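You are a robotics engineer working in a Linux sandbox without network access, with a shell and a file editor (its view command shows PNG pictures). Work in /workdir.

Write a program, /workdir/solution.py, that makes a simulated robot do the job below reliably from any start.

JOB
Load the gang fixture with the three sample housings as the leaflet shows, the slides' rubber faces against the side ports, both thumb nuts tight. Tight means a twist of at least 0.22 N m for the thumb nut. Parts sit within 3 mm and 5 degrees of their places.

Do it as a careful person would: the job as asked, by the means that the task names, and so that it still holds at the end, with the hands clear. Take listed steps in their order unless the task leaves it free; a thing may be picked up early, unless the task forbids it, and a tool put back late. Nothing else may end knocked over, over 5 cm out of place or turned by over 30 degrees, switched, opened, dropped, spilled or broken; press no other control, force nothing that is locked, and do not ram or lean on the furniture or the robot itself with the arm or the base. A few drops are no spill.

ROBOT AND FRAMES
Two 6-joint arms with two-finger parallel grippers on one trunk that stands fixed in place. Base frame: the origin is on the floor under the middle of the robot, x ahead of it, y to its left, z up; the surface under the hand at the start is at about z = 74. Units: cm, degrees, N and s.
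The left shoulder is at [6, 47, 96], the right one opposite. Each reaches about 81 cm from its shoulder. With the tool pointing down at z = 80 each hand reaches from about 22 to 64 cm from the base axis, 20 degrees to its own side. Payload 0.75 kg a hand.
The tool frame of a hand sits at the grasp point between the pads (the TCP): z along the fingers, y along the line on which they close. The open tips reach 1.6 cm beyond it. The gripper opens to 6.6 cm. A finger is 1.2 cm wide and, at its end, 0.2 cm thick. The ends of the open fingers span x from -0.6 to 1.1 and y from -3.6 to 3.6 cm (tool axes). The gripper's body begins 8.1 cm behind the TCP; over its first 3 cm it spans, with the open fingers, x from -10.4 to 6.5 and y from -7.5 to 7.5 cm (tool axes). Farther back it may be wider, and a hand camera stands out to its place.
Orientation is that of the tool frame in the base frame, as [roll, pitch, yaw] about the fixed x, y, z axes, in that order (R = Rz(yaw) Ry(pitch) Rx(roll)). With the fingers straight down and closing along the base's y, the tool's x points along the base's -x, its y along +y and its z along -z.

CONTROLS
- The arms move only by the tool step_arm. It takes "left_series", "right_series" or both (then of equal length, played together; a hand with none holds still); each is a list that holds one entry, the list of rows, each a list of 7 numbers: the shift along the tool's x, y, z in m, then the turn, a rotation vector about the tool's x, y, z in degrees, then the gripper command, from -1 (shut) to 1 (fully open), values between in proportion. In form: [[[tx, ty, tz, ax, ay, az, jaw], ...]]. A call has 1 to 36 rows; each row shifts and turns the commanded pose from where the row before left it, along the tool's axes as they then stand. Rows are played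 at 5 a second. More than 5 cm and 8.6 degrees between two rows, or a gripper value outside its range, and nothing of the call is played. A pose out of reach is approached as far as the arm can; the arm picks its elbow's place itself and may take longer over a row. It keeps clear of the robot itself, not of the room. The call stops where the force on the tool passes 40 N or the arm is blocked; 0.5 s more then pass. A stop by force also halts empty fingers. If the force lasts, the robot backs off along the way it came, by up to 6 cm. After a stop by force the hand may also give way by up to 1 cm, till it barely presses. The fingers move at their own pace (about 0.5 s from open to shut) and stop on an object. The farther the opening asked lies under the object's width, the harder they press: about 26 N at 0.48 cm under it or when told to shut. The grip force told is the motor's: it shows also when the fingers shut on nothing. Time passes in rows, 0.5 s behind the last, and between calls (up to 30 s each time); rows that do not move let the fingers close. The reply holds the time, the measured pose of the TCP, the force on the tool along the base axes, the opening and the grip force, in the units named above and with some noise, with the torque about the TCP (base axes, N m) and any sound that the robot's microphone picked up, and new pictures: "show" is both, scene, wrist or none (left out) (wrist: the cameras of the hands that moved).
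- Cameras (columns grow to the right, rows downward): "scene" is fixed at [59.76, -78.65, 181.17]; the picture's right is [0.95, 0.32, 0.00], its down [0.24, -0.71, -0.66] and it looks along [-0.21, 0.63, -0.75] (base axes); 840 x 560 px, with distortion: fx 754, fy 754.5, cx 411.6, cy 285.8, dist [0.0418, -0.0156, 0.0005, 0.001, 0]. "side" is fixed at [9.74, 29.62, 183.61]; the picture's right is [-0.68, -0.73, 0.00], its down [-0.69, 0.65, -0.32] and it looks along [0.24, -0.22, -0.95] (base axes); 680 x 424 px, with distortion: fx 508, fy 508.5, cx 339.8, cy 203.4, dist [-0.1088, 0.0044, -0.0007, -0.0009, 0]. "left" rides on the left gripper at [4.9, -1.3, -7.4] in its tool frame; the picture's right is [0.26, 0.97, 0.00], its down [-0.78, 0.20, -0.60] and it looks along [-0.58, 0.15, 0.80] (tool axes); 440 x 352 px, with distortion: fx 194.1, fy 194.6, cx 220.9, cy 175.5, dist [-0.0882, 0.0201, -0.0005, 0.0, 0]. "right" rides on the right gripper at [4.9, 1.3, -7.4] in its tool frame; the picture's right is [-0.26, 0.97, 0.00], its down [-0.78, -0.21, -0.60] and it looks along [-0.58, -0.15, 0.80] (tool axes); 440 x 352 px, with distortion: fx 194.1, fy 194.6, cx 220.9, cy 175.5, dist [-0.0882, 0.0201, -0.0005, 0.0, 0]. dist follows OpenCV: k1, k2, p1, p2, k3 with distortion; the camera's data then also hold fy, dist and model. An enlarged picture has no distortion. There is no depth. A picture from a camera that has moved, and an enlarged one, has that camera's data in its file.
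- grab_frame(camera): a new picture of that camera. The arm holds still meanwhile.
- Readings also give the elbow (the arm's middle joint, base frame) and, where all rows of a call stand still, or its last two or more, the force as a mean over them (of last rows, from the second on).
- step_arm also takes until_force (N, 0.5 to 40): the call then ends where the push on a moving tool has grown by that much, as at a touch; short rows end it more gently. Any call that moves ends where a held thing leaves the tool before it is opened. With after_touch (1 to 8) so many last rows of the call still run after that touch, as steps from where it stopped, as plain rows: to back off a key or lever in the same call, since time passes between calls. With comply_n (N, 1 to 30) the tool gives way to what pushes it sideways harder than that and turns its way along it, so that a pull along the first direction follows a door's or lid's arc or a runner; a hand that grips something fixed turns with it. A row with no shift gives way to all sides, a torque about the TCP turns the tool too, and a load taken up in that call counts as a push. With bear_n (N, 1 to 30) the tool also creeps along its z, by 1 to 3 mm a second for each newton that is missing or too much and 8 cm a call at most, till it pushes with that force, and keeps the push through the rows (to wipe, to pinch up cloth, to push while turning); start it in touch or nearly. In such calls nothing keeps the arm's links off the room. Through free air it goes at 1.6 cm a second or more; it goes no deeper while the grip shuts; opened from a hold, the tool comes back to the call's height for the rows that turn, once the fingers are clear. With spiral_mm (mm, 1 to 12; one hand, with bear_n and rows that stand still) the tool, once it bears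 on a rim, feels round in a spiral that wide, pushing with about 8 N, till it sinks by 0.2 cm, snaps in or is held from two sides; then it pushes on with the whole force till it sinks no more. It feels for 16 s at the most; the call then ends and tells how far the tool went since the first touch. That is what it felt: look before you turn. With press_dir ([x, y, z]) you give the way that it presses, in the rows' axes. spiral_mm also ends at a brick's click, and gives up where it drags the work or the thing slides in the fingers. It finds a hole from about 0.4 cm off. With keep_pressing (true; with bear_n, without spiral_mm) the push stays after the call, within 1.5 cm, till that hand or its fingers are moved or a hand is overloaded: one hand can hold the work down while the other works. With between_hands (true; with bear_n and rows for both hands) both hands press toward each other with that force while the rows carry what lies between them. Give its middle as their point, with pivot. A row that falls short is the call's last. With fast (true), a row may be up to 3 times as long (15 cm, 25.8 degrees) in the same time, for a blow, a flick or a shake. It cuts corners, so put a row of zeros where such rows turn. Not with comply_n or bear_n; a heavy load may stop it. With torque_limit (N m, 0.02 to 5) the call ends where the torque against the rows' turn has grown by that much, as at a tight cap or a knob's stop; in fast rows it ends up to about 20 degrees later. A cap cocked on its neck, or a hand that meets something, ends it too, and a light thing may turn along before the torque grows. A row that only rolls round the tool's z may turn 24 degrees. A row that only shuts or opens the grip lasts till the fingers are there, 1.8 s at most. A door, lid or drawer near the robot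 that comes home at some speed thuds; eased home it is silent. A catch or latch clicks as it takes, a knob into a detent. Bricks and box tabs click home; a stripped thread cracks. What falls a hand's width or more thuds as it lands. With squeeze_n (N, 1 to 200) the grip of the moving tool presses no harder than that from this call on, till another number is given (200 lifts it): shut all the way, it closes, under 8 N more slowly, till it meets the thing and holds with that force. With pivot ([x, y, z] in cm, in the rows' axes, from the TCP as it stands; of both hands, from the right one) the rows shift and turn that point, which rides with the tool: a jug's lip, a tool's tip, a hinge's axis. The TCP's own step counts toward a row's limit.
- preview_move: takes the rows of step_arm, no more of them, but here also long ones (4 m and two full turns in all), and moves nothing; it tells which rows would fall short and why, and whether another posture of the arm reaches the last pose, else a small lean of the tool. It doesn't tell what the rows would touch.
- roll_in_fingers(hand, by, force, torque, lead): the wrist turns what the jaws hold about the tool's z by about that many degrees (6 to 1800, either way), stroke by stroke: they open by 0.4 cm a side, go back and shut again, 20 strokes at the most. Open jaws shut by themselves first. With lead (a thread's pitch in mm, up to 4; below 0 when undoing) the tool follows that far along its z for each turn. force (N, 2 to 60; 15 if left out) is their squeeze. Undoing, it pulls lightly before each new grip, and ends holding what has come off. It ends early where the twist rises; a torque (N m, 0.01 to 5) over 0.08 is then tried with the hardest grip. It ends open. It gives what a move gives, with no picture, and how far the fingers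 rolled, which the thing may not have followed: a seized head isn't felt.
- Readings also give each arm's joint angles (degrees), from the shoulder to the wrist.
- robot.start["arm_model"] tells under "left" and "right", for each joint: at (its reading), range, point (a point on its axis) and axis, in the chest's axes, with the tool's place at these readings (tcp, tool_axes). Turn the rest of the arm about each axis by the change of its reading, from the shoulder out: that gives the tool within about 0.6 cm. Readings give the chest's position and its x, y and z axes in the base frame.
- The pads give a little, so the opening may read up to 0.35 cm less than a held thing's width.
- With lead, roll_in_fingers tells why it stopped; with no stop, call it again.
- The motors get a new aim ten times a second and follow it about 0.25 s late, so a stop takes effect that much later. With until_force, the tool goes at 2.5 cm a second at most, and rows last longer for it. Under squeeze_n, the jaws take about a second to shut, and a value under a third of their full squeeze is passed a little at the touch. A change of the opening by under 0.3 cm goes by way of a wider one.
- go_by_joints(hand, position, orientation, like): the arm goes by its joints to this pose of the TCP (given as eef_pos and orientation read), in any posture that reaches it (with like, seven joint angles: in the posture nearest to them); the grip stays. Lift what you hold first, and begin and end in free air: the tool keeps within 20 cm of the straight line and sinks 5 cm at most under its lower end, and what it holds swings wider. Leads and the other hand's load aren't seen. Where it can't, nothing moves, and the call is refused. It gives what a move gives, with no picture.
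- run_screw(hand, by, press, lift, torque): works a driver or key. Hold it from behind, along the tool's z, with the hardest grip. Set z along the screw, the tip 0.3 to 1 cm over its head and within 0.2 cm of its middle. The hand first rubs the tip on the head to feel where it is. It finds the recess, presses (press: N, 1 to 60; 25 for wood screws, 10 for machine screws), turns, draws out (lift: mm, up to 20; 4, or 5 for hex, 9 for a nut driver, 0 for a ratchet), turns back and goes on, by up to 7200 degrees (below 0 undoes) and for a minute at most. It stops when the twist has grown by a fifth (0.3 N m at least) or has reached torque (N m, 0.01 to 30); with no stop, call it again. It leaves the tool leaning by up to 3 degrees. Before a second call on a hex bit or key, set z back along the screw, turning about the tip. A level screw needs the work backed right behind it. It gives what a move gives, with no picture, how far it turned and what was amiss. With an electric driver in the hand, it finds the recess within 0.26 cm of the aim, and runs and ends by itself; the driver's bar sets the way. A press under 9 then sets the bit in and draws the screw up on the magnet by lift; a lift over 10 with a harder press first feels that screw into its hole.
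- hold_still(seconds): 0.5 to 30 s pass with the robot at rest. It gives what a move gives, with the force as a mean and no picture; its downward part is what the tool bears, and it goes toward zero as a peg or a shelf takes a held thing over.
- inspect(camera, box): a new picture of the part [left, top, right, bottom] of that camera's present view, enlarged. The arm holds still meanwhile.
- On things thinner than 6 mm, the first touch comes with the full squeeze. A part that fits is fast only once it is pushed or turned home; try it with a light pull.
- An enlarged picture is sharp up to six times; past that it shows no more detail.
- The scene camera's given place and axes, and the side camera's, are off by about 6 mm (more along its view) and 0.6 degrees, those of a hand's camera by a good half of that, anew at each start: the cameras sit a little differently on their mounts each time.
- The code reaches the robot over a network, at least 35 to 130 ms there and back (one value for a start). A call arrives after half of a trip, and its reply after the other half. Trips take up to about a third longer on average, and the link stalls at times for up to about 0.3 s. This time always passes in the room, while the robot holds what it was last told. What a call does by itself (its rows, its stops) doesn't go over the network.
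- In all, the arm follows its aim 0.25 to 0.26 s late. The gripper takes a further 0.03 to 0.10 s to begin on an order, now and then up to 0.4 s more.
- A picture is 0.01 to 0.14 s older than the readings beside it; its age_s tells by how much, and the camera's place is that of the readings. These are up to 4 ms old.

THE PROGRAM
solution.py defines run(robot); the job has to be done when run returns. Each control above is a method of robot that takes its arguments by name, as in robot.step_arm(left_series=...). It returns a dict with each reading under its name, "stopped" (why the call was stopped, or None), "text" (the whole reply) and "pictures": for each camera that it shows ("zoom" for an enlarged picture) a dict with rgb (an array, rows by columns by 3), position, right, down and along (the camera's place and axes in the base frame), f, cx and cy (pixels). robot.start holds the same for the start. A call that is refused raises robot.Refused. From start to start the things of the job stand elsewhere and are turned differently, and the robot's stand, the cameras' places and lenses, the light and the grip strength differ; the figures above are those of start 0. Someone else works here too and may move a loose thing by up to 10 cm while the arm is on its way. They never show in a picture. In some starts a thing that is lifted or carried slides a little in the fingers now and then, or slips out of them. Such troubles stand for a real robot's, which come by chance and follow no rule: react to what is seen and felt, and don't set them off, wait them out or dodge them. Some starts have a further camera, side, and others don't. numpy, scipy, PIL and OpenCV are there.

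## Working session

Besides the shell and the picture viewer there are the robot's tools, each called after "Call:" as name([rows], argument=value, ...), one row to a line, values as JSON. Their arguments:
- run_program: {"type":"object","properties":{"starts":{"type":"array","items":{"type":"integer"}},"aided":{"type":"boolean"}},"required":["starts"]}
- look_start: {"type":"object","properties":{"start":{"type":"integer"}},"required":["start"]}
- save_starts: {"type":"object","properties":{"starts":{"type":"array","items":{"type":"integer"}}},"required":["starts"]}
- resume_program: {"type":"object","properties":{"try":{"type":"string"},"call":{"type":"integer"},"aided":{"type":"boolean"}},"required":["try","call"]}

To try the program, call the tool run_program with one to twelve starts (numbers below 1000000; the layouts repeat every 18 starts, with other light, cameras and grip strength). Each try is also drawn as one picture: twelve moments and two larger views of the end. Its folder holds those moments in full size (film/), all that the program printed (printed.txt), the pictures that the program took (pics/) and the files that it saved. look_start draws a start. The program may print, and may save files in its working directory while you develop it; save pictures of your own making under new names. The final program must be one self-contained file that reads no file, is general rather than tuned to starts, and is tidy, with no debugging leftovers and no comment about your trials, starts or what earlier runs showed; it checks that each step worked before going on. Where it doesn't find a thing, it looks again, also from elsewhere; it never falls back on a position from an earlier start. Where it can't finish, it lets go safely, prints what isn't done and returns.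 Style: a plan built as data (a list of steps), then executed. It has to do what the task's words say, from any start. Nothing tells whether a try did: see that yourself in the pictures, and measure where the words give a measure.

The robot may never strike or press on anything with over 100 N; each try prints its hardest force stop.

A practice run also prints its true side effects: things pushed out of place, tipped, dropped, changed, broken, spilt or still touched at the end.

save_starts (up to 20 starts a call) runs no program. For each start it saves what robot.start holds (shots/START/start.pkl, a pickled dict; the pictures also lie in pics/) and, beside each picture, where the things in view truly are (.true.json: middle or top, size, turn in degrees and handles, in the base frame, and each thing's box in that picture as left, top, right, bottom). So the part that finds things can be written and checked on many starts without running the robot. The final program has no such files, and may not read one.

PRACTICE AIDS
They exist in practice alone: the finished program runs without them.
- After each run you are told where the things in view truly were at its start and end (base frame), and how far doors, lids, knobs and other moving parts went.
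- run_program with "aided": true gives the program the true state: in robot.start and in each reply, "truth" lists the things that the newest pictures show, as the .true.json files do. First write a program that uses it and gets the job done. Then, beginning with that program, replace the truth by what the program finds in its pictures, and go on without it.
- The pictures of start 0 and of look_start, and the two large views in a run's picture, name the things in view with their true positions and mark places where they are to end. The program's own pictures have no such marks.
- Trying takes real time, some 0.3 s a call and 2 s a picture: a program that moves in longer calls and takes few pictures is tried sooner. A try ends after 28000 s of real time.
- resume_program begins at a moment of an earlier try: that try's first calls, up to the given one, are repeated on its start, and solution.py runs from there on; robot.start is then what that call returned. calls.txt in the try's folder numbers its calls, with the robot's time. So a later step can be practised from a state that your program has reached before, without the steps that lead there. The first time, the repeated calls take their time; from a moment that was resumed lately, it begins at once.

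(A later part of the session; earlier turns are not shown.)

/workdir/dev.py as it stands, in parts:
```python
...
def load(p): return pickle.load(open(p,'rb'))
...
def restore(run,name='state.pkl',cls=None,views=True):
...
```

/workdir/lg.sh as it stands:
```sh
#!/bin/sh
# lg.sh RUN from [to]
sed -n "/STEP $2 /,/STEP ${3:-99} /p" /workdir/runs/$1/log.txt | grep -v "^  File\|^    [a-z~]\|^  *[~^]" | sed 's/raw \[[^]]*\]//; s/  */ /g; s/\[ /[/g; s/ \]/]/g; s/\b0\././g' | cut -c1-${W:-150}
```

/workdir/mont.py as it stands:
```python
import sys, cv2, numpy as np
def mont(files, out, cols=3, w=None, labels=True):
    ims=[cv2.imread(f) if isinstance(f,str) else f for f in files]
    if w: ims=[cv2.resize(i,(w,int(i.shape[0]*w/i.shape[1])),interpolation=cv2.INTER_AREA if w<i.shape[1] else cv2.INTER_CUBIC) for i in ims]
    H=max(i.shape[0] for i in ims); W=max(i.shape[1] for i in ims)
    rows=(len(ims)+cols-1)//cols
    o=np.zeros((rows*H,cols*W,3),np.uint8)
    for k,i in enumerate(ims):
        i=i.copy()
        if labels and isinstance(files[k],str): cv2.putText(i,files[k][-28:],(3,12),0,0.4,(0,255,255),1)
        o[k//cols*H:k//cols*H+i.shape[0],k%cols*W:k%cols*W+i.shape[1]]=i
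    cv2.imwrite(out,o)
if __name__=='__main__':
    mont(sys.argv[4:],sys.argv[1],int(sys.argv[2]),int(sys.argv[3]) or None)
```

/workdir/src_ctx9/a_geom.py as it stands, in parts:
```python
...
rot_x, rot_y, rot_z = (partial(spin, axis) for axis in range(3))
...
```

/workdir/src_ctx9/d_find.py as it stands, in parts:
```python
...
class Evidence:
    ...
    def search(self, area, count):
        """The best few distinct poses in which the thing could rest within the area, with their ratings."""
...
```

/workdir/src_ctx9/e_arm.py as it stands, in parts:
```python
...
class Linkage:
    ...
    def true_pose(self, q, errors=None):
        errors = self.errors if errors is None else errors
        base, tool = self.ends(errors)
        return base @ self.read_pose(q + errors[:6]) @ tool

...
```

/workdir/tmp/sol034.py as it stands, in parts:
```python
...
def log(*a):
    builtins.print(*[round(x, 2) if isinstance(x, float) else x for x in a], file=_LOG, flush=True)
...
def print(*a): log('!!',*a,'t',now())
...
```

```bash
cd /workdir; W=190 ./lg.sh 034_start1 9 | grep -v 'look\|candidate\|line up\|short' | head -120
```

```text
STEP 9 load middle slide t 435.2 cpu 164.54 MB 227
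 carry right slide [-6.05 -25.22 .42] to None [-16. -14.5 .] sweep None tilt 0 yaw 180 w 1.2 cost 20.98 t 334.3
 width 1.15 1.2 [-.01 .08 .12]
 set down [-.1 .04 -.03]
 TRUTH slide centre [-16. -14.8 5.3] believed [-15.96 -14.8 5.18] foot .0 yaw -105.0 tilt 0
 carry left slide [-15.95 -14.81 -.12] to middle slide [6.65 . 2.2] sweep None tilt 53 yaw 74 w 4.5 cost 12.8 t 449.3
 width 4.45 4.5 [.08 .04 .19]
 insert .9 [-.16 .14 -8.87] [11.2, -11.6, -.7]
 insert .9 [-.01 .05 -7.68] [14.3, -15.1, -3.6]
 insert .9 [-.15 -.1 -6.97] [14.2, -15.2, -1.5]
 insert .9 [.03 -.05 -6.19] [.5, -.1, 1.1]
 insert .9 [.11 -.08 -5.17] [-3.3, 3.5, 1.4]
 insert .9 [.23 -.28 -3.64] [-8.1, 8.8, -.8]
 trim [.12 -.14 -3.45]
 insert .9 [-.01 .19 -3.7] [13.0, -12.9, -4.4]
 insert 1.3 [-. .08 -2.54] [.6, -1.9, 2.1]
 insert .9 [-.02 .08 -2.16] [-2.1, 1.6, 4.4]
 insert .9 [-.1 .1 -2.15] [-.5, -1.0, 4.1]
 insert .9 [-.06 -.09 -8.53] [13.2, -13.5, -1.8]
 insert .9 [-.14 .03 -8.05] [13.1, -12.7, -2.2]
 insert .9 [-.03 .06 -6.98] [-2.3, 2.1, .5]
 insert .9 [-.1 . -6.39] [1.8, -1.7, 1.8]
 insert .9 [.14 -.17 -4.75] [6.3, -6.5, .4]
 trim [.15 .02 -4.49]
 insert .9 [.16 -.05 -3.9] [-3.8, 4.1, .5]
 insert .9 [.12 .27 -3.56] [.8, .1, 1.4]
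 trim [.14 .26 -3.48]
 insert .9 [.11 .07 -3.02] [-8.7, 10.3, .0]
 insert .9 [-.07 .12 -2.75] [-3.1, 4.8, 2.0]
 trim [-.03 .15 -2.53]
 insert .9 [-.1 .16 -2.54] [-2.8, 3.8, 1.3]
 trim [-.06 .12 -2.39]
 insert .9 [-.1 .16 -2.26] [6.2, -6.2, 6.4]
 trim [-.02 .14 -2.27]
 insert .9 [-.15 .18 -2.28] [-10.7, 11.9, 3.4]
 insert .9 [-.02 -.09 -8.58] [2.9, -3.2, 1.4]
 insert .9 [-. -.04 -7.5] [2.5, -2.3, 2.1]
 insert .9 [-.12 .05 -6.68] [2.4, -2.5, 1.1]
 insert .9 [-.09 -.11 -5.4] [-4.0, 5.5, .1]
 insert .9 [.14 -. -4.41] [5.0, -3.7, .1]
 insert .9 [.16 .13 -3.88] [2.5, -1.3, 1.1]
 insert .9 [.12 .26 -3.28] [-6.6, 7.3, .9]
 trim [.12 .34 -3.14]
 insert .9 [.12 .29 -2.88] [-1.2, 1.6, .1]
 trim [.15 .34 -2.76]
 insert .9 [.1 .32 -2.52] [-5.8, 6.7, .3]
 trim [.11 .32 -2.53]
 insert .9 [-.07 .41 -2.46] [-6.1, 3.8, 1.4]
 insert 1.3 [-.28 .5 -2.45] [-3.0, 2.5, 4.5]
 insert .9 [-.13 .03 -8.57] [14.4, -14.5, -1.2]
 insert .9 [-.09 .13 -8.12] [8.4, -8.0, -3.1]
 insert .9 [-.2 -.03 -7.6] [2.9, -3.3, 2.6]
 insert .9 [-.19 -.04 -6.91] [-3.9, 5.5, .7]
 insert .9 [-.07 -.39 -5.89] [3.9, -2.2, 2.4]
 trim [.06 -.3 -5.24]
 insert .9 [.12 -.27 -4.61] [6.3, -4.7, .6]
 trim [.13 -.26 -4.56]
 insert .9 [.14 -.05 -3.74] [2.5, -1.0, 1.9]
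 insert .9 [-.09 .04 -3.75] [-11.2, 12.5, 4.6]
 insert .9 [.03 -.13 -7.72] [-8.1, 9.2, -.8]
 trim [-.19 .04 -7.72]
 insert .9 [-.29 -.2 -6.56] [6.4, -6.8, -.1]
 trim [.04 .14 -6.54]
 insert .9 [.05 -.07 -5.58] [8.9, -7.5, -.4]
 insert .9 [.09 -. -4.94] [-4.8, 6.8, .7]
 insert .9 [.08 .15 -4.76] [1.4, -1.2, 2.1]
 insert 1.3 [.05 .1 -3.88] [-.2, .0, 1.3]
 insert .9 [-.02 .21 -3.49] [-2.8, 3.2, 1.9]
 trim [.13 .15 -3.39]
 insert .9 [-.06 .28 -3.55] [-2.7, 4.6, 1.4]
 insert 1.3 [.05 .05 -2.5] [-1.7, .3, 1.3]
 insert .9 [-.08 .09 -2.48] [-9.7, 10.7, 3.4]
 insert 1.3 [-.34 .21 -2.45] [-10.5, 12.4, 4.6]
 insert .9 [-.48 .31 -8.7] [8.1, -8.5, 4.9]
 trim [-.14 -.12 -8.75]
 insert .9 [-.39 -.04 -8.69] [1.6, -1.9, 8.6]
 insert .9 [-.27 .03 -8.72] [-4.3, 4.0, 2.9]
 trim [-.26 .01 -8.71]
 insert .9 [-.5 .15 -8.67] [3.5, -2.4, 5.3]
 TRUTH slide centre [6.4 .5 19.8] believed [6.26 -.07 18.49] foot 14.4 yaw -92.0 tilt 7
 TRUTH slide centre [3.5 -26. 5.9] believed [6.26 -.07 18.49] foot .6 yaw -95.0 tilt 0
 TRUTH slide centre [-1.3 -25.6 5.9] believed [6.26 -.07 18.49] foot .6 yaw -95.0 tilt 0
!! load: the middle slide does not go in t 657.9
 carry left slide [6.18 .05 13.2] to None [-19. 23. .] sweep None tilt 53 yaw 74 w 4.5 cost 28.69 t 659.0
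 set down [-.12 .16 .06]
 TRUTH slide centre [-18.1 28.2 .6] believed [-19. 23. 5.3] foot .0 yaw -20.0 tilt 90
 TRUTH slide centre [-1.3 -25.6 5.9] believed [-19. 23. 5.3] foot .6 yaw -95.0 tilt 0
 TRUTH slide centre [3.5 -26. 5.9] believed [-19. 23. 5.3] foot .6 yaw -95.0 tilt 0
!! load: a slide is not where it was t 680.1
 search slide 8 [1.12] [.35 .94 . -19.79 23.27 .6]
 TRUTH slide centre [-18.1 28.2 .6] believed [-17.94 28.23 .6] foot .0 yaw -20.0 tilt 90
 TRUTH slide centre [-1.3 -25.6 5.9] believed [-17.94 28.23 .6] foot .6 yaw -95.0 tilt 0
 TRUTH slide centre [3.5 -26. 5.9] believed [-17.94 28.23 .6] foot .6 yaw -95.0 tilt 0
 carry right slide [-1.28 -25.62 .46] to None [-16. -14.5 .] sweep None tilt 0 yaw 90 w 4.38 cost 21.28 t 683.9
 width 4.35 4.38 [.22 .12 .48]
 set down [-. -.16 .11]
 TRUTH slide centre [-16. -14.4 5.3] believed [-16.02 -14.36 5.19] foot .0 yaw -104.0 tilt 0
 carry left slide [-16.01 -14.37 -.11] to middle slide [6.65 . 2.2] sweep None tilt 53 yaw 70 w 4.5 cost 12.99 t 705.2
 width 4.46 4.5 [.02 -.06 .45]
 TRUTH slide centre [6.8 .1 20.1] believed [7. .03 19.93] foot 14.7 yaw -87.0 tilt 0
 TRUTH slide centre [3.5 -26. 5.9] believed [7. .03 19.93] foot .6 yaw -95.0 tilt 0
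 TRUTH slide centre [-18.1 28.2 .6] believed [7. .03 19.93] foot .0 yaw -20.0 tilt 90
!! load: the slide has slid in the fingers t 760.7
 carry left slide [6.97 -. 14.63] to middle slide [6.65 . 2.2] sweep None tilt 53 yaw 70 w 4.5 cost 7.06 t 761.8
 insert .9 [.07 -.1 -7.45] [6.3, -5.0, .1]
 trim [-. .06 -7.28]
 insert .9 [-.01 .06 -6.56] [5.4, -5.7, .0]
 insert .9 [.02 -.04 -5.75] [6.6, -6.7, -.3]
 insert .9 [-. .03 -5.02] [2.2, -1.2, 1.7]
 insert .9 [.06 -.21 -4.17] [-2.3, 3.0, -.2]
 trim [.11 -.25 -4.08]
 insert .9 [-.04 .26 -3.84] [-9.1, 9.8, .8]
 trim [-.06 .31 -3.87]
 insert .9 [-.12 .34 -4.] [-1.9, 2.5, 1.2]
 insert 1.3 [.02 .06 -2.88] [5.0, -4.3, .9]
 insert .9 [-.02 .1 -2.41] [4.0, -3.4, 1.6]
 insert .9 [-.19 .12 -2.26] [-9.8, 10.7, 3.9]
 insert 1.3 [-.37 .22 -2.22] [-9.4, 11.0, 5.4]
 insert 1.7 [-.51 .28 -2.18] [2.8, -2.4, 9.3]
 insert .9 [-.21 -.29 -8.19] [14.8, -14.6, -2.8]
```

```bash
cd /workdir; cat > ins.py <<'E'
import re,sys,glob
kind=sys.argv[1]
for r in sorted(sum([glob.glob(f'runs/{p}_start*') for p in sys.argv[2:]],[])):
    cur=None; out=[]
    for l in open(r+'/log.txt'):
        m=re.search(r'carry (\w+) (\w+) .* to (\w+ ?\w*) \[.*tilt (\d+) yaw (-?\d+) w ([\d.]+)',l)
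        if m:
            cur=None
            if m[2]==kind and 'None' not in m[3]: cur=[f'{m[1][0]}>{m[3][0]} t{m[4]} y{m[5]} w{m[6]}:']; out.append(cur); new=True
        if cur is None: continue
        if 'line up' in l: new=True
        m=re.search(r'insert [\d.]+ \[(.*?)\]',l)
        if m:
            v=[float(x) for x in m[1].split()]
            if new: cur.append('')
            new=False; cur[-1]=f'{-v[2]:.1f}'
        if '!!' in l: cur.append('!'+l.split()[3]+l.split()[5][:4])
        m=re.search(r'put off ([\d.]+) ([\d.]+)',l)
        if m: cur.append(f'off{m[1]}/{float(m[2]):.0f}')
    print(r[5:],' | '.join(' '.join(c) for c in out))
E
for k in slide housing sleeve nipple bar nut; do echo == $k; python3 ins.py $k 034 033; done | cut -c1-420
```

```text
== slide
033_start1 
033_start11 
033_start12 
033_start15 
033_start17 
033_start2 
033_start3 
033_start4 
033_start6 
033_start7 
034_start1 l>m t53 y74 w4.5: 2.1 2.3 2.5 3.8 2.5 8.7 8.7 !middledoes | l>m t53 y70 w4.5: !slideslid | l>m t53 y70 w4.5: 2.2 2.5 2.5 3.1 5.6 8.7 !leftwas !hasthe !slidenot !leftwas !slidenot | l>m t53 y70 w4.5: 0.6 off0.17/0 | l>l t42 y90 w4.38: -0.1 off0.26/4 !waybrin !waybrin !waybrin !waybrin !waybrin !waybrin !waybrin !waybrin
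034_start10 l>m t36 y90 w4.38: 0.0 off0.24/3 | l>l t48 y0 w1.2: -0.1 off0.21/1 | r>r t42 y99 w4.5: 2.7 0.1 off0.1/0
034_start12 
034_start13 l>m t16 y90 w4.38: 0.1 off0.04/1 | l>l t0 y90 w4.38: -0.1 off0.04/0 | r>r t48 y0 w1.2: !slideslid | l>r t36 y90 w4.38: 3.9 0.0 off0.1/1
034_start14 l>m t53 y74 w4.5: 2.6 0.9 3.8 3.7 1.9 2.6 2.7 !middledoes | l>m t53 y70 w4.5: 0.1 off0.11/1 | l>l t42 y90 w4.38: 2.5 2.6 2.6 -0.0 off0.09/2 | r>r t45 y90 w4.38: 0.3 off0.09/2
034_start3 l>m t53 y74 w4.5: 0.1 off0.09/0 | l>l t36 y90 w4.38: 9.3 0.4 off0.07/1 | r>r t45 y90 w4.38: -0.0 off0.1/1
034_start4 l>m t48 y0 w1.2: -0.1 off0.08/0 | l>l t8 y90 w4.38: -0.1 off0.06/1 | r>r t36 y90 w4.38: -0.0 off0.16/1
034_start5 
034_start8 l>m t16 y90 w4.38: -0.1 off0.1/1 | l>l t0 y90 w4.38: -0.1 off0.07/0 | r>r t42 y106 w4.5: 2.4 !slideslid | r>r t48 y105 w4.5: 0.0 off0.18/1
034_start9 l>m t16 y90 w4.38: 0.1 off0.07/0 | l>l t0 y90 w4.38: -0.1 off0.07/1 | r>r t42 y0 w1.2: -0.0 off0.96/3 | l>r t42 y81 w4.5: !slideslid | l>r t36 y82 w4.5: 2.5 2.3 2.1 2.6 2.5 2.6 2.4 !rightdoes | l>r t36 y90 w4.38: 0.0 off0.15/1
== housing
033_start1 
033_start11 
033_start12 
033_start15 
033_start17 
033_start2 
033_start3 
033_start4 
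033_start6 
033_start7 
034_start1 l>l t8 y90 w3.08: 0.0 off0.09/0 | l>m t30 y90 w3.08: 0.0 off0.12/0 | r>r t36 y90 w3.08: 0.0 off0.07/0 | l>l t0 y-90 w3.08: -0.1 off0.53/1 | l>m t30 y90 w3.08: !housingnot | l>m t30 y90 w3.08: 0.0 off0.08/1 | l>l t8 y90 w3.08: -0.0 off0.12/0
034_start10 l>r t30 y90 w3.08: 0.0 off0.17/0 | l>m t8 y90 w3.08: 0.1 off0.12/0 | l>l t8 y90 w3.08: 0.0 off0.15/0
034_start12 l>r t8 y90 w3.08: !leftwas !hasthe | l>r t8 y90 w3.08: 0.1 off0.1/0 | l>m t0 y-90 w3.08: !housingslid | l>m t8 y-88 w3.08: 0.1 off0.1/1 !waybrin !waybrin !waybrin !waybrin !waybrin !waybrin !waybrin !waybrin
034_start13 l>r t8 y90 w3.08: 0.0 off0.03/0 | l>m t0 y90 w3.08: 0.1 off0.16/1 | l>l t8 y90 w3.08: 0.1 off0.07/0
034_start14 r>r t16 y90 w3.08: 0.1 off0.05/1 | l>m t30 y90 w3.08: 0.1 off0.21/1 | l>l t8 y90 w3.08: 0.1 off0.12/0
034_start3 l>m t30 y90 w3.08: -0.0 off0.1/1 | r>r t36 y90 w3.08: 0.1 off0.2/1 | l>m t30 y90 w3.08: -0.0 off0.19/1 | l>l t8 y90 w3.08: 0.1 off0.15/0
034_start4 l>r t16 y90 w3.08: 0.0 off0.12/1 | l>m t0 y90 w3.08: 0.0 off0.08/1 | l>l t8 y90 w3.08: 0.1 off0.14/0
034_start5 l>r t30 y90 w3.08: !leftwas !hasthe | l>r t30 y90 w3.08: 0.1 off0.09/0 | l>m t8 y90 w3.08: 0.1 off0.12/0 !waybrin !waybrin !waybrin !waybrin !waybrin !waybrin !waybrin !waybrin
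034_start8 l>r t8 y90 w3.08: 0.1 off0.12/0 | l>m t0 y90 w3.08: 0.1 off0.2/1 | l>l t8 y90 w3.08: 0.1 off0.13/1
034_start9 l>r t8 y90 w3.08: 0.1 off0.06/0 | l>m t0 y90 w3.08: 0.1 off0.11/1 | l>l t16 y-90 w3.08: -0.0 off0.07/1
== sleeve
033_start1 
033_start11 
033_start12 
033_start15 
033_start17 
033_start2 
033_start3 
033_start4 
033_start6 
033_start7 
034_start1 
034_start10 l>l t0 y90 w2.8: 0.0 off0.07/0 | l>m t28 y90 w2.8: 0.1 off0.13/0 | r>r t20 y90 w2.8: 0.1 off0.11/0
034_start12 
034_start13 l>l t10 y90 w2.8: 0.2 off0.14/0 | l>m t35 y90 w2.8: 0.1 off0.14/0 | r>r t28 y90 w2.8: 0.1 off0.05/0
034_start14 l>l t20 y90 w2.8: -0.0 off0.07/0 | r>m t35 y90 w2.8: 0.0 off0.12/0 | r>r t20 y90 w2.8: 0.1 off0.14/0
034_start3 l>l t10 y90 w2.8: -0.0 off0.56/0 | l>l t20 y90 w2.8: !sleevenot | l>l t20 y90 w2.8: -0.0 off0.04/0 | l>m t28 y90 w2.8: 0.9 0.3 off0.37/0 | l>m t28 y90 w2.8: !sleeveslid | l>m t31 y90 w2.8: !sleevenot | r>m t35 y90 w2.8: -0.6 !sleevenot !sleevenot !sleevenot !sleevenot
034_start4 l>l t0 y90 w2.8: 0.0 off0.14/0 | r>m t28 y90 w2.8: -0.0 off0.08/0 | r>r t10 y90 w2.8: -0.0 off0.21/0
034_start5 
034_start8 l>l t35 y90 w2.8: !sleeveslid | l>l t35 y90 w2.8: 0.7 off0.13/0 | r>m t35 y90 w2.8: 0.9 !sleeveslid | r>m t38 y90 w2.8: 0.4 off0.19/0 | r>r t20 y90 w2.8: -0.1 off0.08/0
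034_start9 l>l t0 y90 w2.8: 0.0 off0.07/0 | r>m t35 y90 w2.8: 0.4 off0.16/0 | r>r t20 y90 w2.8: 0.0 off0.07/0
== nipple
033_start1 
033_start11 
033_start12 
033_start15 
033_start17 
033_start2 
033_start3 
033_start4 
033_start6 
033_start7 
034_start1 
034_start10 l>l t42 y90 w2.2: 0.0 off0.07/0 | r>m t35 y90 w2.2: 0.0 off0.21/0 | r>r t42 y90 w2.2: 0.0 off0.09/0
034_start12 
034_start13 l>l t10 y90 w2.2: 0.2 off0.09/0 | r>m t35 y90 w2.2: 0.1 off0.04/0 | r>r t49 y90 w2.2: 0.9 0.9 0.0 off0.09/0
034_start14 l>l t20 y90 w2.2: 0.0 off0.08/0 | r>m t35 y90 w2.2: !rightwas !hasthe | r>m t35 y90 w2.2: 0.1 off0.08/0 | r>r t49 y90 w2.2: !nipplethe | r>r t56 y90 w2.2: 0.0 off0.08/0
034_start3 
034_start4 l>l t0 y90 w2.2: 0.1 off0.07/0 | r>m t28 y90 w2.2: 0.1 off0.07/0 | r>r t10 y90 w2.2: -0.0 off0.11/0
034_start5 
034_start8 l>l t28 y90 w2.2: 0.2 off0.05/0 | r>m t35 y90 w2.2: 0.1 off0.09/0 | r>r t20 y90 w2.2: -0.0 off0.06/0
034_start9 l>l t0 y90 w2.2: !nipplenot | l>l t42 y90 w2.2: 0.1 off0.06/0 | r>m t35 y90 w2.2: 0.9 !nippleslid | r>m t43 y90 w2.2: 0.0 off0.06/0 | l>r t49 y90 w2.2: 0.1 off0.1/0
== bar
033_start1 
033_start11 
033_start12 
033_start15 
033_start17 
033_start2 
033_start3 
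033_start4 
033_start6 
033_start7 
034_start1 
034_start10 l>b t16 y180 w3.0: 2.2 0.0 off0.2/0
034_start12 
034_start13 l>b t0 y180 w3.0: 0.1 off0.2/0
034_start14 l>b t42 y180 w3.0: 0.2 off0.15/1
034_start3 
034_start4 l>b t8 y180 w3.0: 0.1 off0.11/0
034_start5 
034_start8 l>b t8 y180 w3.0: 0.2 off0.24/0
034_start9 l>b t0 y180 w3.0: 0.1 off0.14/0
== nut
033_start1 
033_start11 
033_start12 
033_start15 
033_start17 
033_start2 
033_start3 
033_start4 
033_start6 
033_start7 
034_start1 
034_start10 r>r t1 y90 w3.28: !nutnot | r>r t1 y90 w3.28: 0.2 0.1 !waybrin !waybrin !waybrin !waybrin !waybrin !waybrin !waybrin !waybrin
034_start12 
034_start13 r>r t1 y90 w3.28: 0.0 | l>l t0 y90 w3.28: -0.1
034_start14 r>r t5 y90 w3.28: 0.0 !nutnot !leftwas | r>r t5 y90 w3.28: 0.1 !waybrin !waybrin !waybrin !waybrin !waybrin !waybrin !waybrin !waybrin
034_start3 
034_start4 r>r t0 y90 w3.28: -0.0 | l>l t0 y90 w3.28: -0.0 !righthas
034_start5 
034_start8 r>r t3 y90 w3.28: -0.1 | l>l t0 y90 w3.28: -0.1
034_start9 r>r t0 y90 w3.28: -0.1 | l>l t0 y90 w3.28: -0.1 !leftwas !rightwas
```

```bash
cd /workdir; W=170 ./lg.sh 034_start10 19 | grep -v 'candidate' | head -42; echo; W=170 ./lg.sh 034_start9 19 | grep -v 'candidate\|look\|line up' | tail -52 | head -70
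```

```text
STEP 19 load right nut t 653.0 cpu 79.42 MB 311
 carry left nut [-18.07 24.45 .] to None [-20.5 -5.5 .] sweep None tilt 0 yaw 90 w 3.28 cost 10.46 t 653.0
 look 65 nut 0 [.06 -.01 -.24 .01 .03 .] .69 201 3.93
 look 65 nut 1 [.08 -.02 -.29 .01 .04 .] .69 201 2.18
 line up [-.1 -.01 .01]
 width 3.29 3.28 [-.06 -.13 .04]
 look 66 nut 0 [-.01 .12 -.04 -.01 .01 .] .72 191 .99
 look 66 nut 1 [-.02 .14 -.02 .32 .13 .01] .72 193 .15
 line up [-.08 .04 .17]
 set down [-.09 .07 -.02]
 look 67 nut 0 [.11 -.01 -.05 .01 . -.] .71 206 .33
 look 67 nut 1 [.11 -.01 -.07 .02 -.01 .] .71 207 .13
 TRUTH nut centre [-20.3 -5.6 .9] believed [-20.39 -5.51 .85] foot .0 yaw 3.0 tilt 0
 carry right nut [-20.39 -5.51 -.05] to right nut [-1.03 -15.5 14.48] sweep None tilt 1 yaw 90 w 3.28 cost 3.84 t 614.5
 look 68 nut 0 [.14 .05 -.04 -. -. -.] .65 191 .35
 look 68 nut 1 [.14 .05 -.06 .01 -.04 -.01] .66 195 .12
 line up [-.03 -.02 -.06]
 width 3.31 3.28 [-.05 .02 .02]
 look 69 nut 0 [-.06 -.06 .03 -.01 -.02 .] .74 216 .52
 look 70 fixture 0 [.12 .06 .05 -.05 -.07 .08] .89 209 1.22
 short .21 -.8
 short .27 .8
 line up [-.04 .01 .54]
 stroke 142.3 .4 [-.71 -15.15 18.03] .1 3.25 None
 short .32 2.4
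 line up [-.16 -.19 .21]
 line up [-.08 -.01 -.04]
 TRUTH nut centre [-.4 -21.8 .9] believed [-1.03 -15.5 15.38] foot .0 yaw 108.0 tilt 180
 TRUTH nut centre [-16.1 35.1 .9] believed [-1.03 -15.5 15.38] foot .0 yaw -8.0 tilt 0
!! load: a nut is not on its stud t 731.8
 search nut 8 [.8, .8, 1.08, .47] [1. -. . -.41 -13.32 4.85]
 TRUTH nut centre [-.4 -21.8 .9] believed [.49 -13.32 4.85] foot .0 yaw 108.0 tilt 180
 TRUTH nut centre [-16.1 35.1 .9] believed [.49 -13.32 4.85] foot .0 yaw -8.0 tilt 0
 carry left nut [-16. 35.08 .] to None [-20.5 -5.5 .] sweep None tilt 0 yaw 90 w 3.28 cost 10.62 t 732.9
 look 73 nut 0 [-.05 .15 -.3 -. .03 .] .68 213 6.54
 look 73 nut 1 [-.03 .15 -.37 .02 .04 .03] .71 222 3.46
 line up [-.03 -.04 -.]
 width 3.28 3.28 [-.02 -.01 .01]
 look 74 nut 0 [.04 .02 -.02 -. -.01 -.] .77 202 .3
 line up [. -.02 -.14]
 set down [-.07 .13 .11]
 look 75 nut 0 [.09 -.25 -.08 . . -.] .7 201 1.29

 width 3.21 3.28 [.03 .12 .31]
 insert .9 [-.11 .04 .07] [7.6, 7.8, -1.4]
 stroke 134.4 .37 [-.87 -15.4 16.29] .09 3.21 None
 short 1.29 2.5
 stroke 328.9 1.29 [-.94 -15.52 15.89] .07 3.18 None
 stroke 328.8 2.2 [-.92 -15.44 15.99] .03 3.19 None
 stroke 328.4 3.11 [-.98 -15.52 16.15] .11 3.18 None
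 short 1.12 2.6
 stroke 328.9 4.03 [-.95 -15.54 15.9] .11 3.21 None
 stroke 328.6 4.94 [-.93 -15.48 15.99] .1 3.19 None
 TRUTH nut centre [-1. -15.5 14.8] believed [-1.03 -15.5 15.38] foot 13.9 yaw 108.0 tilt 0
STEP 20 load left nut t 1606.5 cpu 288.85 MB 320
 carry left nut [-13.93 27.6 .] to left nut [-1.03 15.5 14.48] sweep None tilt 0 yaw 90 w 3.28 cost .76 t 1467.9
 width 3.22 3.28 [-.01 .02 .09]
 short .47 .2
 short .24 -.7
 insert .9 [-. -. .09] [2.4, -1.9, 5.0]
 stroke 158.5 .44 [-1.02 15.63 16.4] .16 3.22 None
 stroke 329.5 1.36 [-1.12 15.65 16.08] .12 3.16 None
 short .19 2.7
 stroke 330.5 2.27 [-1. 15.59 16.3] .11 3.21 None
 stroke 329.6 3.19 [-1.09 15.6 16.08] .1 3.21 None
 stroke 330.4 4.11 [-.92 15.57 16.28] .09 3.2 None
 stroke 329.4 5.02 [-1.03 15.6 16.05] .1 3.17 None
 TRUTH nut centre [-1. 15.5 14.8] believed [-1.03 15.5 15.38] foot 13.9 yaw 157.0 tilt 0
STEP 21 tighten left nut t 1722.1 cpu 292.06 MB 320
 stroke 111.1 5.33 [-1. 15.52 16.01] .1 3.19 None
 short .25 2.7
 stroke 331.0 6.25 [-1.04 15.61 15.99] .2 3.3 None
 short .23 2.7
!! tighten: the left arm was stopped: stopped in row 36 (left hand): the held thing left the tool; the commanded pose is now the measured one t 1790.2
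 short .47 2.3
 short .21 2.8
 short .18 2.4
 stroke 17.2 6.3 [-1.05 15.68 16.44] -.22 3.21 STOP
STEP 22 tighten right nut t 1826.9 cpu 293.26 MB 320
 stroke 109.4 5.24 [-.9 -15.47 16.33] .25 3.19 None
 stroke 301.3 6.08 [-.94 -14.57 16.02] -.37 3.08 STOP
!! tighten: the right arm was stopped: stopped in row 8 (right hand): the force on the tool passed its limit at 46 N (the readings are from after the stop); the commanded
 short .3 1.1
 short .5 .5
 short .77 -.2
 short .34 1.6
 short .3 -2.4
 short .22 1.1
 stroke 9.6 6.11 [-.77 -15.39 16.49] -.24 3.23 STOP
STEP 23 tighten left nut t 1915.0 cpu 294.3 MB 320
 stroke 17.0 6.35 [-.97 15.58 16.16] -.43 3.23 STOP
STEP 24 tighten right nut t 1943.8 cpu 294.74 MB 320
 stroke 6.2 6.12 [-1. -15.48 16.38] -.34 3.21 STOP
STEP 25 park t 1971.6 cpu 295.27 MB 320
DONE 1981.3
```

```bash
cd /workdir; cat t41.py; echo ------; cat t45.py; echo -----; cat t44.py | head -50
```

```text
from dev import *
import sys
run=sys.argv[1]; b=restore(run); out=[]
b.expose(b.views,b.things[:1])
for v in b.views:
    c=3*UP
    f=max((fit_shape([v],FIXTURE.shape,pose(),np.array([.4,.4,.3,.6,.6,.6])*k,c,tries=150) for k in(.5,1.5)),key=lambda f:f.share)
    out.append(dict(side=v.side,q=v.q,cam=inverse(f.T)@v.T,info=f.information,share=f.share,count=f.count,tw=twist_between(pose(),f.T,c),**{'x'+k:x for k,x in v.extra.items()}))
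pickle.dump(out,open(f'tmp/cal_{run}.pkl','wb'))
for o in out[:12]: print(o['xq'][[1,2,4]],(o['q']-o['xq'])[[1,2,4]],o['tw'],round(o['share'],2))
for side in('left','right'): print(side,np.std([o['tw'] for o in out[12:] if o['side']==side and o['share']>.6],0))
------
from dev import *
import sys
def models(h):
    def plain(q,x,p): return h.true_pose(q,x)
    def inv(q,x,p): return h.true_pose(q+p[:6]*(10/(q[:,2:3]-11.31)-.25),x)
    def inv_cart(q,x,p):
        T=h.true_pose(q,x); s=10/(q[:,2:3]-11.31)-.25
        return shifted(T,s*((rot_z(q[:,0])@p[:3])+T[:,:3,:3]@p[3:6]))
    def pre(q,x,p): return h.true_pose(h.solve(shifted(h.read_pose(q),p[:3])@pose(p[3:6])),x)
    return [('plain',plain,1e-4),('inv',inv,3),('inv_cart',inv_cart,.5),('pre',pre,.5)]
for run in sys.argv[1:]:
  b=restore(run,views=False); D=load(f'tmp/cal_{run}.pkl')
  for h in b.hands[:1]:
    O=[o for o in D if o['side']==h.side and o['share']>.7 and abs(o['tw'][2])<.8]; c=3*UP; Q=np.array([o['q'] for o in O])
    W=[np.linalg.cholesky(np.linalg.inv(np.linalg.inv(o['info']+1e-3*np.eye(6))+h.wobble(o['q'],c))).T for o in O]
    for name,m,s in models(h):
        sig=np.r_[h.DOUBT,[s]*6]
        def tws(x): return np.array([twist_between(T@h.mount,o['cam'],c) for T,o in zip(m(Q,x[:18],x[18:]),O)])
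        def res(x): return np.r_[np.concatenate([w@t for w,t in zip(W,tws(x))]),x/sig]
        r=least_squares(res,np.r_[h.errors,np.zeros(6)],loss='soft_l1',f_scale=2,x_scale=sig)
        print(run[-1],name,round(r.cost),np.std(tws(r.x),0),r.x[:6],r.x[6:9],r.x[18:])
-----
from dev import *
import sys
for run in ('037_start3','037_start1'):
  b=restore(run,views=False); D=load(f'tmp/cal_{run}.pkl')
  for h in b.hands:
    O=[o for o in D if o['side']==h.side and o['share']>.7]
    raw=np.array([np.delete(o['xraw'],2)*[h.sign,1,1,h.sign,1,h.sign] for o in O]); q=np.array([o['q'] for o in O])
    print(run,h.side,'raw-pic',(raw-q).mean(0),(raw-q).std(0),'q3',np.abs([o['xraw'][2] for o in O]).max())
    E=np.array([np.r_[o['tw'][:3]@rot_z(o['q'][0]),o['tw'][3:]@rot_z(o['q'][0])] for o in O])
    for lo,hi in((0,21),(21,24),(24,29),(29,36),(36,55),(55,120)):
        k=(q[:,2]>lo)&(q[:,2]<=hi)
        if k.any(): print('   ',lo,hi,k.sum(),np.median(E[k],0))
```

```bash
cd /workdir; cat > t46.py <<'E'
from dev import *
for run in ('037_start3','037_start1'):
  b=restore(run,views=False); D=load(f'tmp/cal_{run}.pkl')
  for h in b.hands[:1+(run[-1]=='3')]:
    print(run,h.side,h.errors[:12])
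    O=sorted([o for o in D if o['side']==h.side and o['share']>.7],key=lambda o:o['q'][2])
    for o in O[:26 if h.side=='left' else 8]:
        R=rot_z(o['q'][0]); print(o['q'].round(0),'e',o['tw'][:3]@R,o['tw'][3:]@R,'F',(np.array(o['xft'])@R).round(0),'aim-q',(o['xaim']-o['q'])[1:3].round(1))
E
python3 t46.py
```

```text
037_start3 left [-0.15 -0.52  1.05  1.24  1.68 -0.89 -5.96  7.07 -0.04 -0.24  0.08 -0.22]
[-47.  64.  18.  14.  72. -31.] e [0.76 0.21 0.28] [-0.02  0.08 -0.05] F [-8.  0. -0.] aim-q [-3.   3.6]
[-47.  63.  19.  14.  72. -31.] e [0.65 0.22 0.27] [ 0.02  0.07 -0.04] F [-12.  -1.   1.] aim-q [-2.  2.]
[-47.  64.  20.  14.  71. -32.] e [ 0.38  0.22 -0.07] [-0.03  0.51 -0.03] F [ 9. -1. -1.] aim-q [-3.3  1.6]
[-47.  62.  20.  14.  71. -32.] e [0.57 0.21 0.25] [-0.    0.1  -0.04] F [-7. -2.  1.] aim-q [-1.7  1. ]
[-47.  64.  21.  14.  71. -32.] e [0.55 0.19 0.24] [-0.06  0.12 -0.01] F [13. -1. -2.] aim-q [-3.   0.8]
[-47.  62.  21.  14.  71. -32.] e [0.51 0.2  0.22] [-0.02  0.06 -0.03] F [-12.   0.  -0.] aim-q [-1.3  0.3]
[-47.  62.  21.  14.  70. -32.] e [0.5  0.21 0.23] [-0.04  0.07 -0.04] F [7. 0. 1.] aim-q [-1.7  0. ]
[-47.  63.  21.  14.  70. -32.] e [0.48 0.19 0.24] [-0.04  0.07 -0.01] F [ 6. -0.  0.] aim-q [-1.9 -0. ]
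[-47.  62.  21.  14.  71. -32.] e [0.5  0.2  0.24] [ 0.01  0.07 -0.01] F [-10.   0.  -1.] aim-q [-1.3 -0. ]
[-47.  63.  22.  14.  70. -32.] e [0.46 0.21 0.22] [-0.04  0.07 -0.05] F [10. -0. -1.] aim-q [-1.7 -0.6]
[-47.  63.  22.  14.  70. -32.] e [0.45 0.19 0.23] [-0.06  0.11 -0.03] F [15. -1. -2.] aim-q [-2.2 -0.7]
[-49.  57.  22.   6.  91.  -8.] e [0.4  0.1  0.27] [-0.31  0.06 -0.23] F [ 7.  0. -1.] aim-q [-1.9 -0.8]
[-57.  55.  24.  27.  83. -28.] e [0.24 0.25 0.22] [-0.02  0.07 -0.05] F [-14.  -1.  -2.] aim-q [-0.7 -0.6]
[-30.  54.  24.   1.  81.  83.] e [0.45 0.06 0.25] [ 0.11 -0.31 -0.21] F [-13.   1.  -1.] aim-q [-0.2 -1.6]
[-16.  65.  24. -37.  74.  58.] e [ 0.44 -0.16  0.32] [-0.59 -0.41 -0.28] F [-9. -0.  2.] aim-q [ 0.1 -1.6]
[-49.  58.  25.  33.  67. 107.] e [0.86 0.26 1.02] [ 0.47 -1.31 -0.03] F [-14.   0.  -2.] aim-q [-1.8  1.1]
[-46.  58.  26.  24.  92.  82.] e [0.29 0.14 0.15] [-0.09 -0.46 -0.29] F [-1. -1.  2.] aim-q [-0.5 -1. ]
[-27.  53.  29. -30.  90. -90.] e [ 0.23 -0.11  0.19] [-0.57 -0.31 -0.33] F [ 7. -1.  2.] aim-q [-0.5 -2.3]
[-20.  56.  30. -46.  62. -62.] e [ 0.17 -0.07  0.26] [-0.44 -0.06 -0.39] F [-11.  -1.   1.] aim-q [-0.6 -1.3]
[ -43.   55.   32.  -29.   53. -142.] e [0.23 0.01 0.09] [-0.12  0.17 -0.35] F [-15.   1.  -2.] aim-q [-0.2 -1.7]
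[-36.  57.  32. -28.  75. -77.] e [ 0.18 -0.02  0.12] [-0.31  0.13 -0.15] F [-0.  0.  2.] aim-q [-0.4 -1.2]
[-61.  58.  33.  51.  62. 139.] e [0.09 0.19 0.12] [-0.15  0.04 -0.2 ] F [-15.   0.  -0.] aim-q [-0.9 -0.4]
[-39.  61.  33.   7.  35. 145.] e [0.2  0.13 0.1 ] [ 0.04  0.16 -0.34] F [-15.  -0.   0.] aim-q [-0.9 -0.8]
[-16.  53.  33. -54.  79. 131.] e [ 0.18 -0.19  0.29] [-0.52 -0.01 -0.37] F [-8. -1.  0.] aim-q [-0.6 -0.9]
[-39.  54.  34.  24.  47. 108.] e [0.15 0.16 0.11] [ 0.16 -0.03 -0.14] F [-15.   1.  -1.] aim-q [-0.4 -1.4]
[-51.  48.  38.  18.  67. -84.] e [-0.01  0.17  0.05] [-0.15  0.02 -0.12] F [-6. -0.  0.] aim-q [-0.5 -0.8]
037_start3 right [ 0.14  0.01 -0.   -0.86 -0.17  1.95 -1.04 -0.19  0.13  0.01  0.16  0.21]
[ 53.  59.  23.  -9.  69. 114.] e [-0.05  0.01  0.07] [0.31 0.05 0.06] F [-9. -0.  1.] aim-q [-1.1 -0. ]
[ 48.  57.  23.  -5. 100.  32.] e [-0.04  0.02  0.06] [0.44 0.26 0.09] F [-12.   1.  -2.] aim-q [-1.3  0.2]
[ 49.  65.  24. -37.  71. -79.] e [-0.01  0.04  0.01] [ 0.15 -0.01  0.08] F [-14.   0.   1.] aim-q [-1.1 -0.2]
[ 26.  53.  24.  13.  89. -74.] e [0.03 0.09 0.  ] [ 0.16 -0.08  0.02] F [6. 1. 1.] aim-q [-0.4 -2.1]
[36. 58. 27. 16. 64. 75.] e [-0.02 -0.01 -0.01] [ 0.18 -0.17  0.14] F [-14.   1.  -1.] aim-q [-1.5  0.5]
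[ 47.  51.  33.  10.  69. 120.] e [-0.08 -0.01 -0.01] [ 0.11 -0.31  0.1 ] F [-11.  -0.  -0.] aim-q [ 0.1 -2.6]
[ 19.  62.  34.  52.  83. -62.] e [0.01 0.11 0.07] [ 0.09 -0.15  0.  ] F [-14.  -1.   1.] aim-q [-2.1  1.9]
[ 25.  49.  35.  15.  63. 100.] e [ 0.02 -0.02  0.02] [ 0.19 -0.16 -0.03] F [ 1. -1.  2.] aim-q [-0.3 -0.8]
037_start1 left [-0.19 -0.38  0.41  1.05  0.86  0.39 -6.4   7.06 -0.29 -0.06  0.15 -0.27]
[-49.  58.  20.   6.  93.  -7.] e [0.01 0.   0.1 ] [-0.18  0.6  -0.06] F [-10.   1.  -2.] aim-q [-2.6  3.1]
[-47.  63.  20.  14.  71. -32.] e [ 0.13 -0.05  0.09] [-0.03  0.26  0.15] F [-11.   0.  -0.] aim-q [-1.8  1.5]
[-47.  63.  21.  14.  71. -33.] e [ 0.13 -0.06  0.1 ] [-0.02  0.24  0.15] F [ 5. -0.  1.] aim-q [-1.9  0.5]
[-47.  62.  21.  14.  71. -32.] e [ 0.1  -0.04  0.09] [-0.04  0.27  0.12] F [-12.  -1.  -0.] aim-q [-1.3  0.3]
[-47.  62.  21.  14.  70. -32.] e [ 0.12 -0.09  0.09] [-0.04  0.25  0.13] F [ 6. -0.  2.] aim-q [-1.5  0. ]
[-47.  62.  21.  14.  71. -32.] e [ 0.17 -0.1   0.1 ] [-0.05  0.2   0.12] F [-8. -1.  1.] aim-q [-1.  0.]
[-47.  62.  22.  14.  70. -32.] e [ 0.08 -0.08 -0.16] [-0.02  0.36  0.05] F [5. 1. 1.] aim-q [-1.4 -0.3]
[-47.  63.  22.  14.  70. -33.] e [ 0.08 -0.1   0.02] [-0.02  0.29  0.12] F [13. -0. -0.] aim-q [-1.9 -0.9]
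[-47.  63.  23.  14.  69. -32.] e [ 0.07 -0.07 -0.  ] [-0.01  0.3   0.08] F [17. -2. -1.] aim-q [-1.9 -1.5]
[-47.  62.  23.  14.  70. -33.] e [ 0.12 -0.06  0.17] [-0.01  0.19  0.13] F [17. -0. -1.] aim-q [-1.7 -1.7]
[-47.  63.  23.  14.  69. -32.] e [ 0.1  -0.09  0.1 ] [0.01 0.22 0.15] F [ 5. -0. -3.] aim-q [-1.8 -1.8]
[-30.  54.  24.  -9.  75.  92.] e [0.12 0.11 0.05] [ 0.01 -0.7   0.08] F [-14.   1.  -2.] aim-q [-0.1 -1.9]
[-47.  62.  24.  14.  69. -32.] e [ 0.08 -0.08  0.11] [0.   0.26 0.11] F [16. -0. -1.] aim-q [-1.3 -2.7]
[-57.  54.  24.  27.  82. -29.] e [ 0.04 -0.04 -0.  ] [0.12 0.15 0.17] F [ 3. -0.  2.] aim-q [-0.4 -1.2]
[-47.  62.  24.  14.  69. -33.] e [ 0.03 -0.07  0.1 ] [0.02 0.31 0.17] F [ 5.  0. -2.] aim-q [-1.  -3.1]
[-14.  57.  28. -53. 107.  -5.] e [0.14 0.02 0.09] [ 0.05 -0.01 -0.24] F [-15.   0.  -2.] aim-q [-0.2 -1.7]
[-46.  57.  28.  24.  91.  82.] e [ 0.08 -0.02  0.07] [ 0.13 -0.73 -0.15] F [ 3. -0.  2.] aim-q [ 0.3 -2.9]
[-27.  53.  28. -30.  90. -90.] e [ 0.23 -0.01  0.07] [-0.36  0.01 -0.15] F [ 2. -1.  2.] aim-q [-0.2 -1.7]
[-49.  56.  29.  34.  65. 105.] e [ 0.1   0.1  -0.05] [-0.02 -0.61 -0.09] F [ 2. -0.  2.] aim-q [ 0.2 -2.6]
[-36.  57.  32. -28.  75. -77.] e [ 0.08  0.15 -0.18] [ 0.01  0.54 -0.07] F [-8.  1. -0.] aim-q [-0.8 -0.8]
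[ -43.   54.   32.  -29.   53. -141.] e [0.24 0.08 0.03] [-0.31 -0.06 -0.23] F [-11.  -0.  -0.] aim-q [-0.1 -2.1]
[-39.  54.  34.  24.  47. 108.] e [ 0.    0.13 -0.23] [ 0.18 -0.34 -0.14] F [-0. -0.  2.] aim-q [-0.4 -1.1]
[-61.  58.  34.  51.  62. 139.] e [-0.07  0.09 -0.09] [-0.23  0.05 -0.23] F [-8.  0.  0.] aim-q [-0.1 -2.1]
[-16.  53.  34. -55.  79. 131.] e [ 0.05  0.09 -0.16] [-0.3  -0.33  0.17] F [-3.  0.  2.] aim-q [ 0.4 -2.4]
[-39.  61.  34.   8.  34. 145.] e [-0.01  0.18 -0.01] [-0.24 -0.26 -0.32] F [-13.   0.   2.] aim-q [-0.2 -2.3]
[-51.  49.  36.  18.  68. -84.] e [ 0.1  -0.02  0.07] [-0.37  0.02  0.07] F [-0. -0.  3.] aim-q [-0.8  0.1]
```

```bash
cd /workdir; grep -h 'blocked' runs/034_start*/log.txt | cut -c1-300; tail -3 runs/034_start1/calls.txt | cut -c1-300; grep -n 'blocked' runs/034_start1/calls.txt runs/034_start14/calls.txt | cut -c1-400; cat > t47.py <<'E'
from dev import *
import sys
b=restore(sys.argv[1]); t0,t1=int(sys.argv[2]),int(sys.argv[3])
for v in b.views:
    if t0<=v.number<=t1: print(v.number,v.side,v.q.round(0),v.hand.true_pose(v.q)[:3,3].round(0),getattr(v,'fitted',[''])[0])
E
grep -n 'blocked' -B12 runs/034_start1/log.txt | grep 'look\|!!' | cut -c1-150; grep -n 'blocked' -B22 -A12 runs/034_start14/log.txt | grep 'look\|!!\|search' | cut -c1-150
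```

```text
!! load: the left arm was stopped: stopped in row 9 (left hand): the arm was blocked (upper arm on something outside); the commanded pose is now the measured one t 1285.4
!! load: the left arm was stopped: stopped in row 11 (left hand): the arm was blocked (upper arm on something outside); the commanded pose is now the measured one t 1406.0
911 1963.1 s step_arm
912 1970.7 s step_arm
913 1971.7 s step_arm
545:!! load: the left arm was stopped: stopped in row 9 (left hand): the arm was blocked (upper arm on something outside); the commanded pose is now t
731-   search nut 28 [0.0, 0.0, 0.59, 0.78, 0.26] [ 0.01  1.    0.   -2.04 -6.37  4.87]
734:!! load: the left arm was stopped: stopped in row 11 (left hand): the arm was blocked (upper arm on something outside); the commanded pose is now 
```

```bash
cd /workdir; sed -n '525,560p' runs/034_start1/log.txt | cut -c1-170; echo; sed -n '722,745p' runs/034_start14/log.txt | grep -v cand | cut -c1-170; ls runs/034_start1/film runs/034_start14/film | tr '\n' ' '
```

```text
   candidate slide [-19.89  23.27   0.53] -58 0.61 0.82 141 1.01 False
   candidate slide [12.27  0.39  0.71] -149 0.46 0.74 42 0.88 False
   candidate slide [ 11.99 -10.18   0.69] -112 0.44 0.71 47 0.84 False
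   candidate slide [-19.88  23.28   0.55] 108 0.61 0.86 144 1.04 False
   candidate slide [-16.19  33.2    0.49] 121 0.64 0.78 141 0.97 False
   candidate slide [12.2   0.42  2.01] 109 0.57 0.64 62 0.81 False
   candidate slide [ 11.89 -10.2    2.  ] 107 0.55 0.59 66 0.76 False
   candidate slide [-19.88  21.48   1.49] 90 0.52 0.57 141 0.73 False
   candidate slide [-16.22  31.44   1.47] 106 0.46 0.6 164 0.74 False
   candidate slide [12.13  1.12  2.94] -82 0.59 0.53 109 0.71 False
   candidate slide [12.09  0.34  2.95] -121 0.61 0.59 84 0.77 False
   candidate slide [11.97 -9.51  2.93] 78 0.59 0.66 108 0.83 False
   candidate slide [11.92 -8.53  3.02] 110 0.53 0.6 96 0.76 False
   candidate slide [12.11  1.15  2.98] 96 0.59 0.69 99 0.87 False
   candidate slide [12.08  0.33  2.95] -113 0.61 0.58 83 0.77 False
   candidate slide [11.98 -9.52  2.92] 78 0.59 0.66 108 0.84 False
   search slide 28 [0.0, 0.0, 0.0, 0.0, 0.64] [ 0.04  0.14  0.99  6.35 -1.09 14.83]
      TRUTH slide centre [12.2 -5.9  0.6] believed [ 6.56  0.09 19.44] foot 0.0 yaw -1.0 tilt 90
      TRUTH slide centre [  3.5 -26.    5.9] believed [ 6.56  0.09 19.44] foot 0.6 yaw -95.0 tilt 0
      TRUTH slide centre [-18.1  28.2   0.6] believed [ 6.56  0.09 19.44] foot 0.0 yaw -20.0 tilt 90
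!! load: the left arm was stopped: stopped in row 9 (left hand): the arm was blocked (upper arm on something outside); the commanded pose is now the measured one t 1285.4
   candidate slide [ 12.4  -11.14   0.65] -58 0.58 0.64 35 0.81 False
   candidate slide [11.84 -0.61  0.66] -88 0.56 0.59 35 0.76 False
   candidate slide [ 12.02 -11.24   0.66] -86 0.61 0.57 32 0.76 False
   candidate slide [12.43 -0.65  0.65] -83 0.6 0.57 33 0.75 False
   candidate slide [11.87 -0.61  0.65] 96 0.59 0.72 34 0.9 False
   candidate slide [ 12.22 -11.2    0.66] 104 0.55 0.73 38 0.89 False
   candidate slide [12.44 -0.65  0.65] 95 0.61 0.67 31 0.86 False
   candidate slide [ 12.01 -11.25   0.66] 96 0.6 0.66 33 0.84 False
   candidate slide [ 11.89 -10.34   1.91] 71 0.69 0.57 40 0.78 False
   candidate slide [ 11.95 -10.48   1.89] 106 0.7 0.52 33 0.73 False
   candidate slide [12.1   0.23  1.91] -123 0.76 0.63 34 0.86 False
   candidate slide [ 11.87 -10.36   1.89] -141 0.69 0.6 36 0.81 False
   candidate slide [11.66  0.23  1.92] -74 0.68 0.65 36 0.86 False
   candidate slide [ 11.88 -10.39   1.9 ] -96 0.7 0.63 40 0.85 False
   candidate slide [11.88 -9.24  2.07] 149 0.55 0.55 36 0.72 False

   search nut 28 [0.0, 0.0, 0.59, 0.78, 0.26] [ 0.01  1.    0.   -2.04 -6.37  4.87]
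      TRUTH nut centre [-20.4  26.2   0.9] believed [ -1.03 -15.5   15.38] foot 0.0 yaw 55.0 tilt 0
      TRUTH nut centre [ 34.1 -49.5   0.9] believed [ -1.03 -15.5   15.38] foot 0.0 yaw -83.0 tilt 0
!! load: the left arm was stopped: stopped in row 11 (left hand): the arm was blocked (upper arm on something outside); the commanded pose is now the measured one t 1406.
runs/034_start1/film: 00_0s.png 01_65s.png 02_109s.png 03_227s.png 04_460s.png 05_618s.png 06_761s.png 07_930s.png 08_1285s.png 09_1731s.png 10_1824s.png 11_1972s.png  runs/034_start14/film: 00_0s.png 01_80s.png 02_156s.png 03_343s.png 04_575s.png 05_713s.png 06_891s.png 07_1082s.png 08_1247s.png 09_1480s.png 10_1608s.png 11_1767s.png 
```

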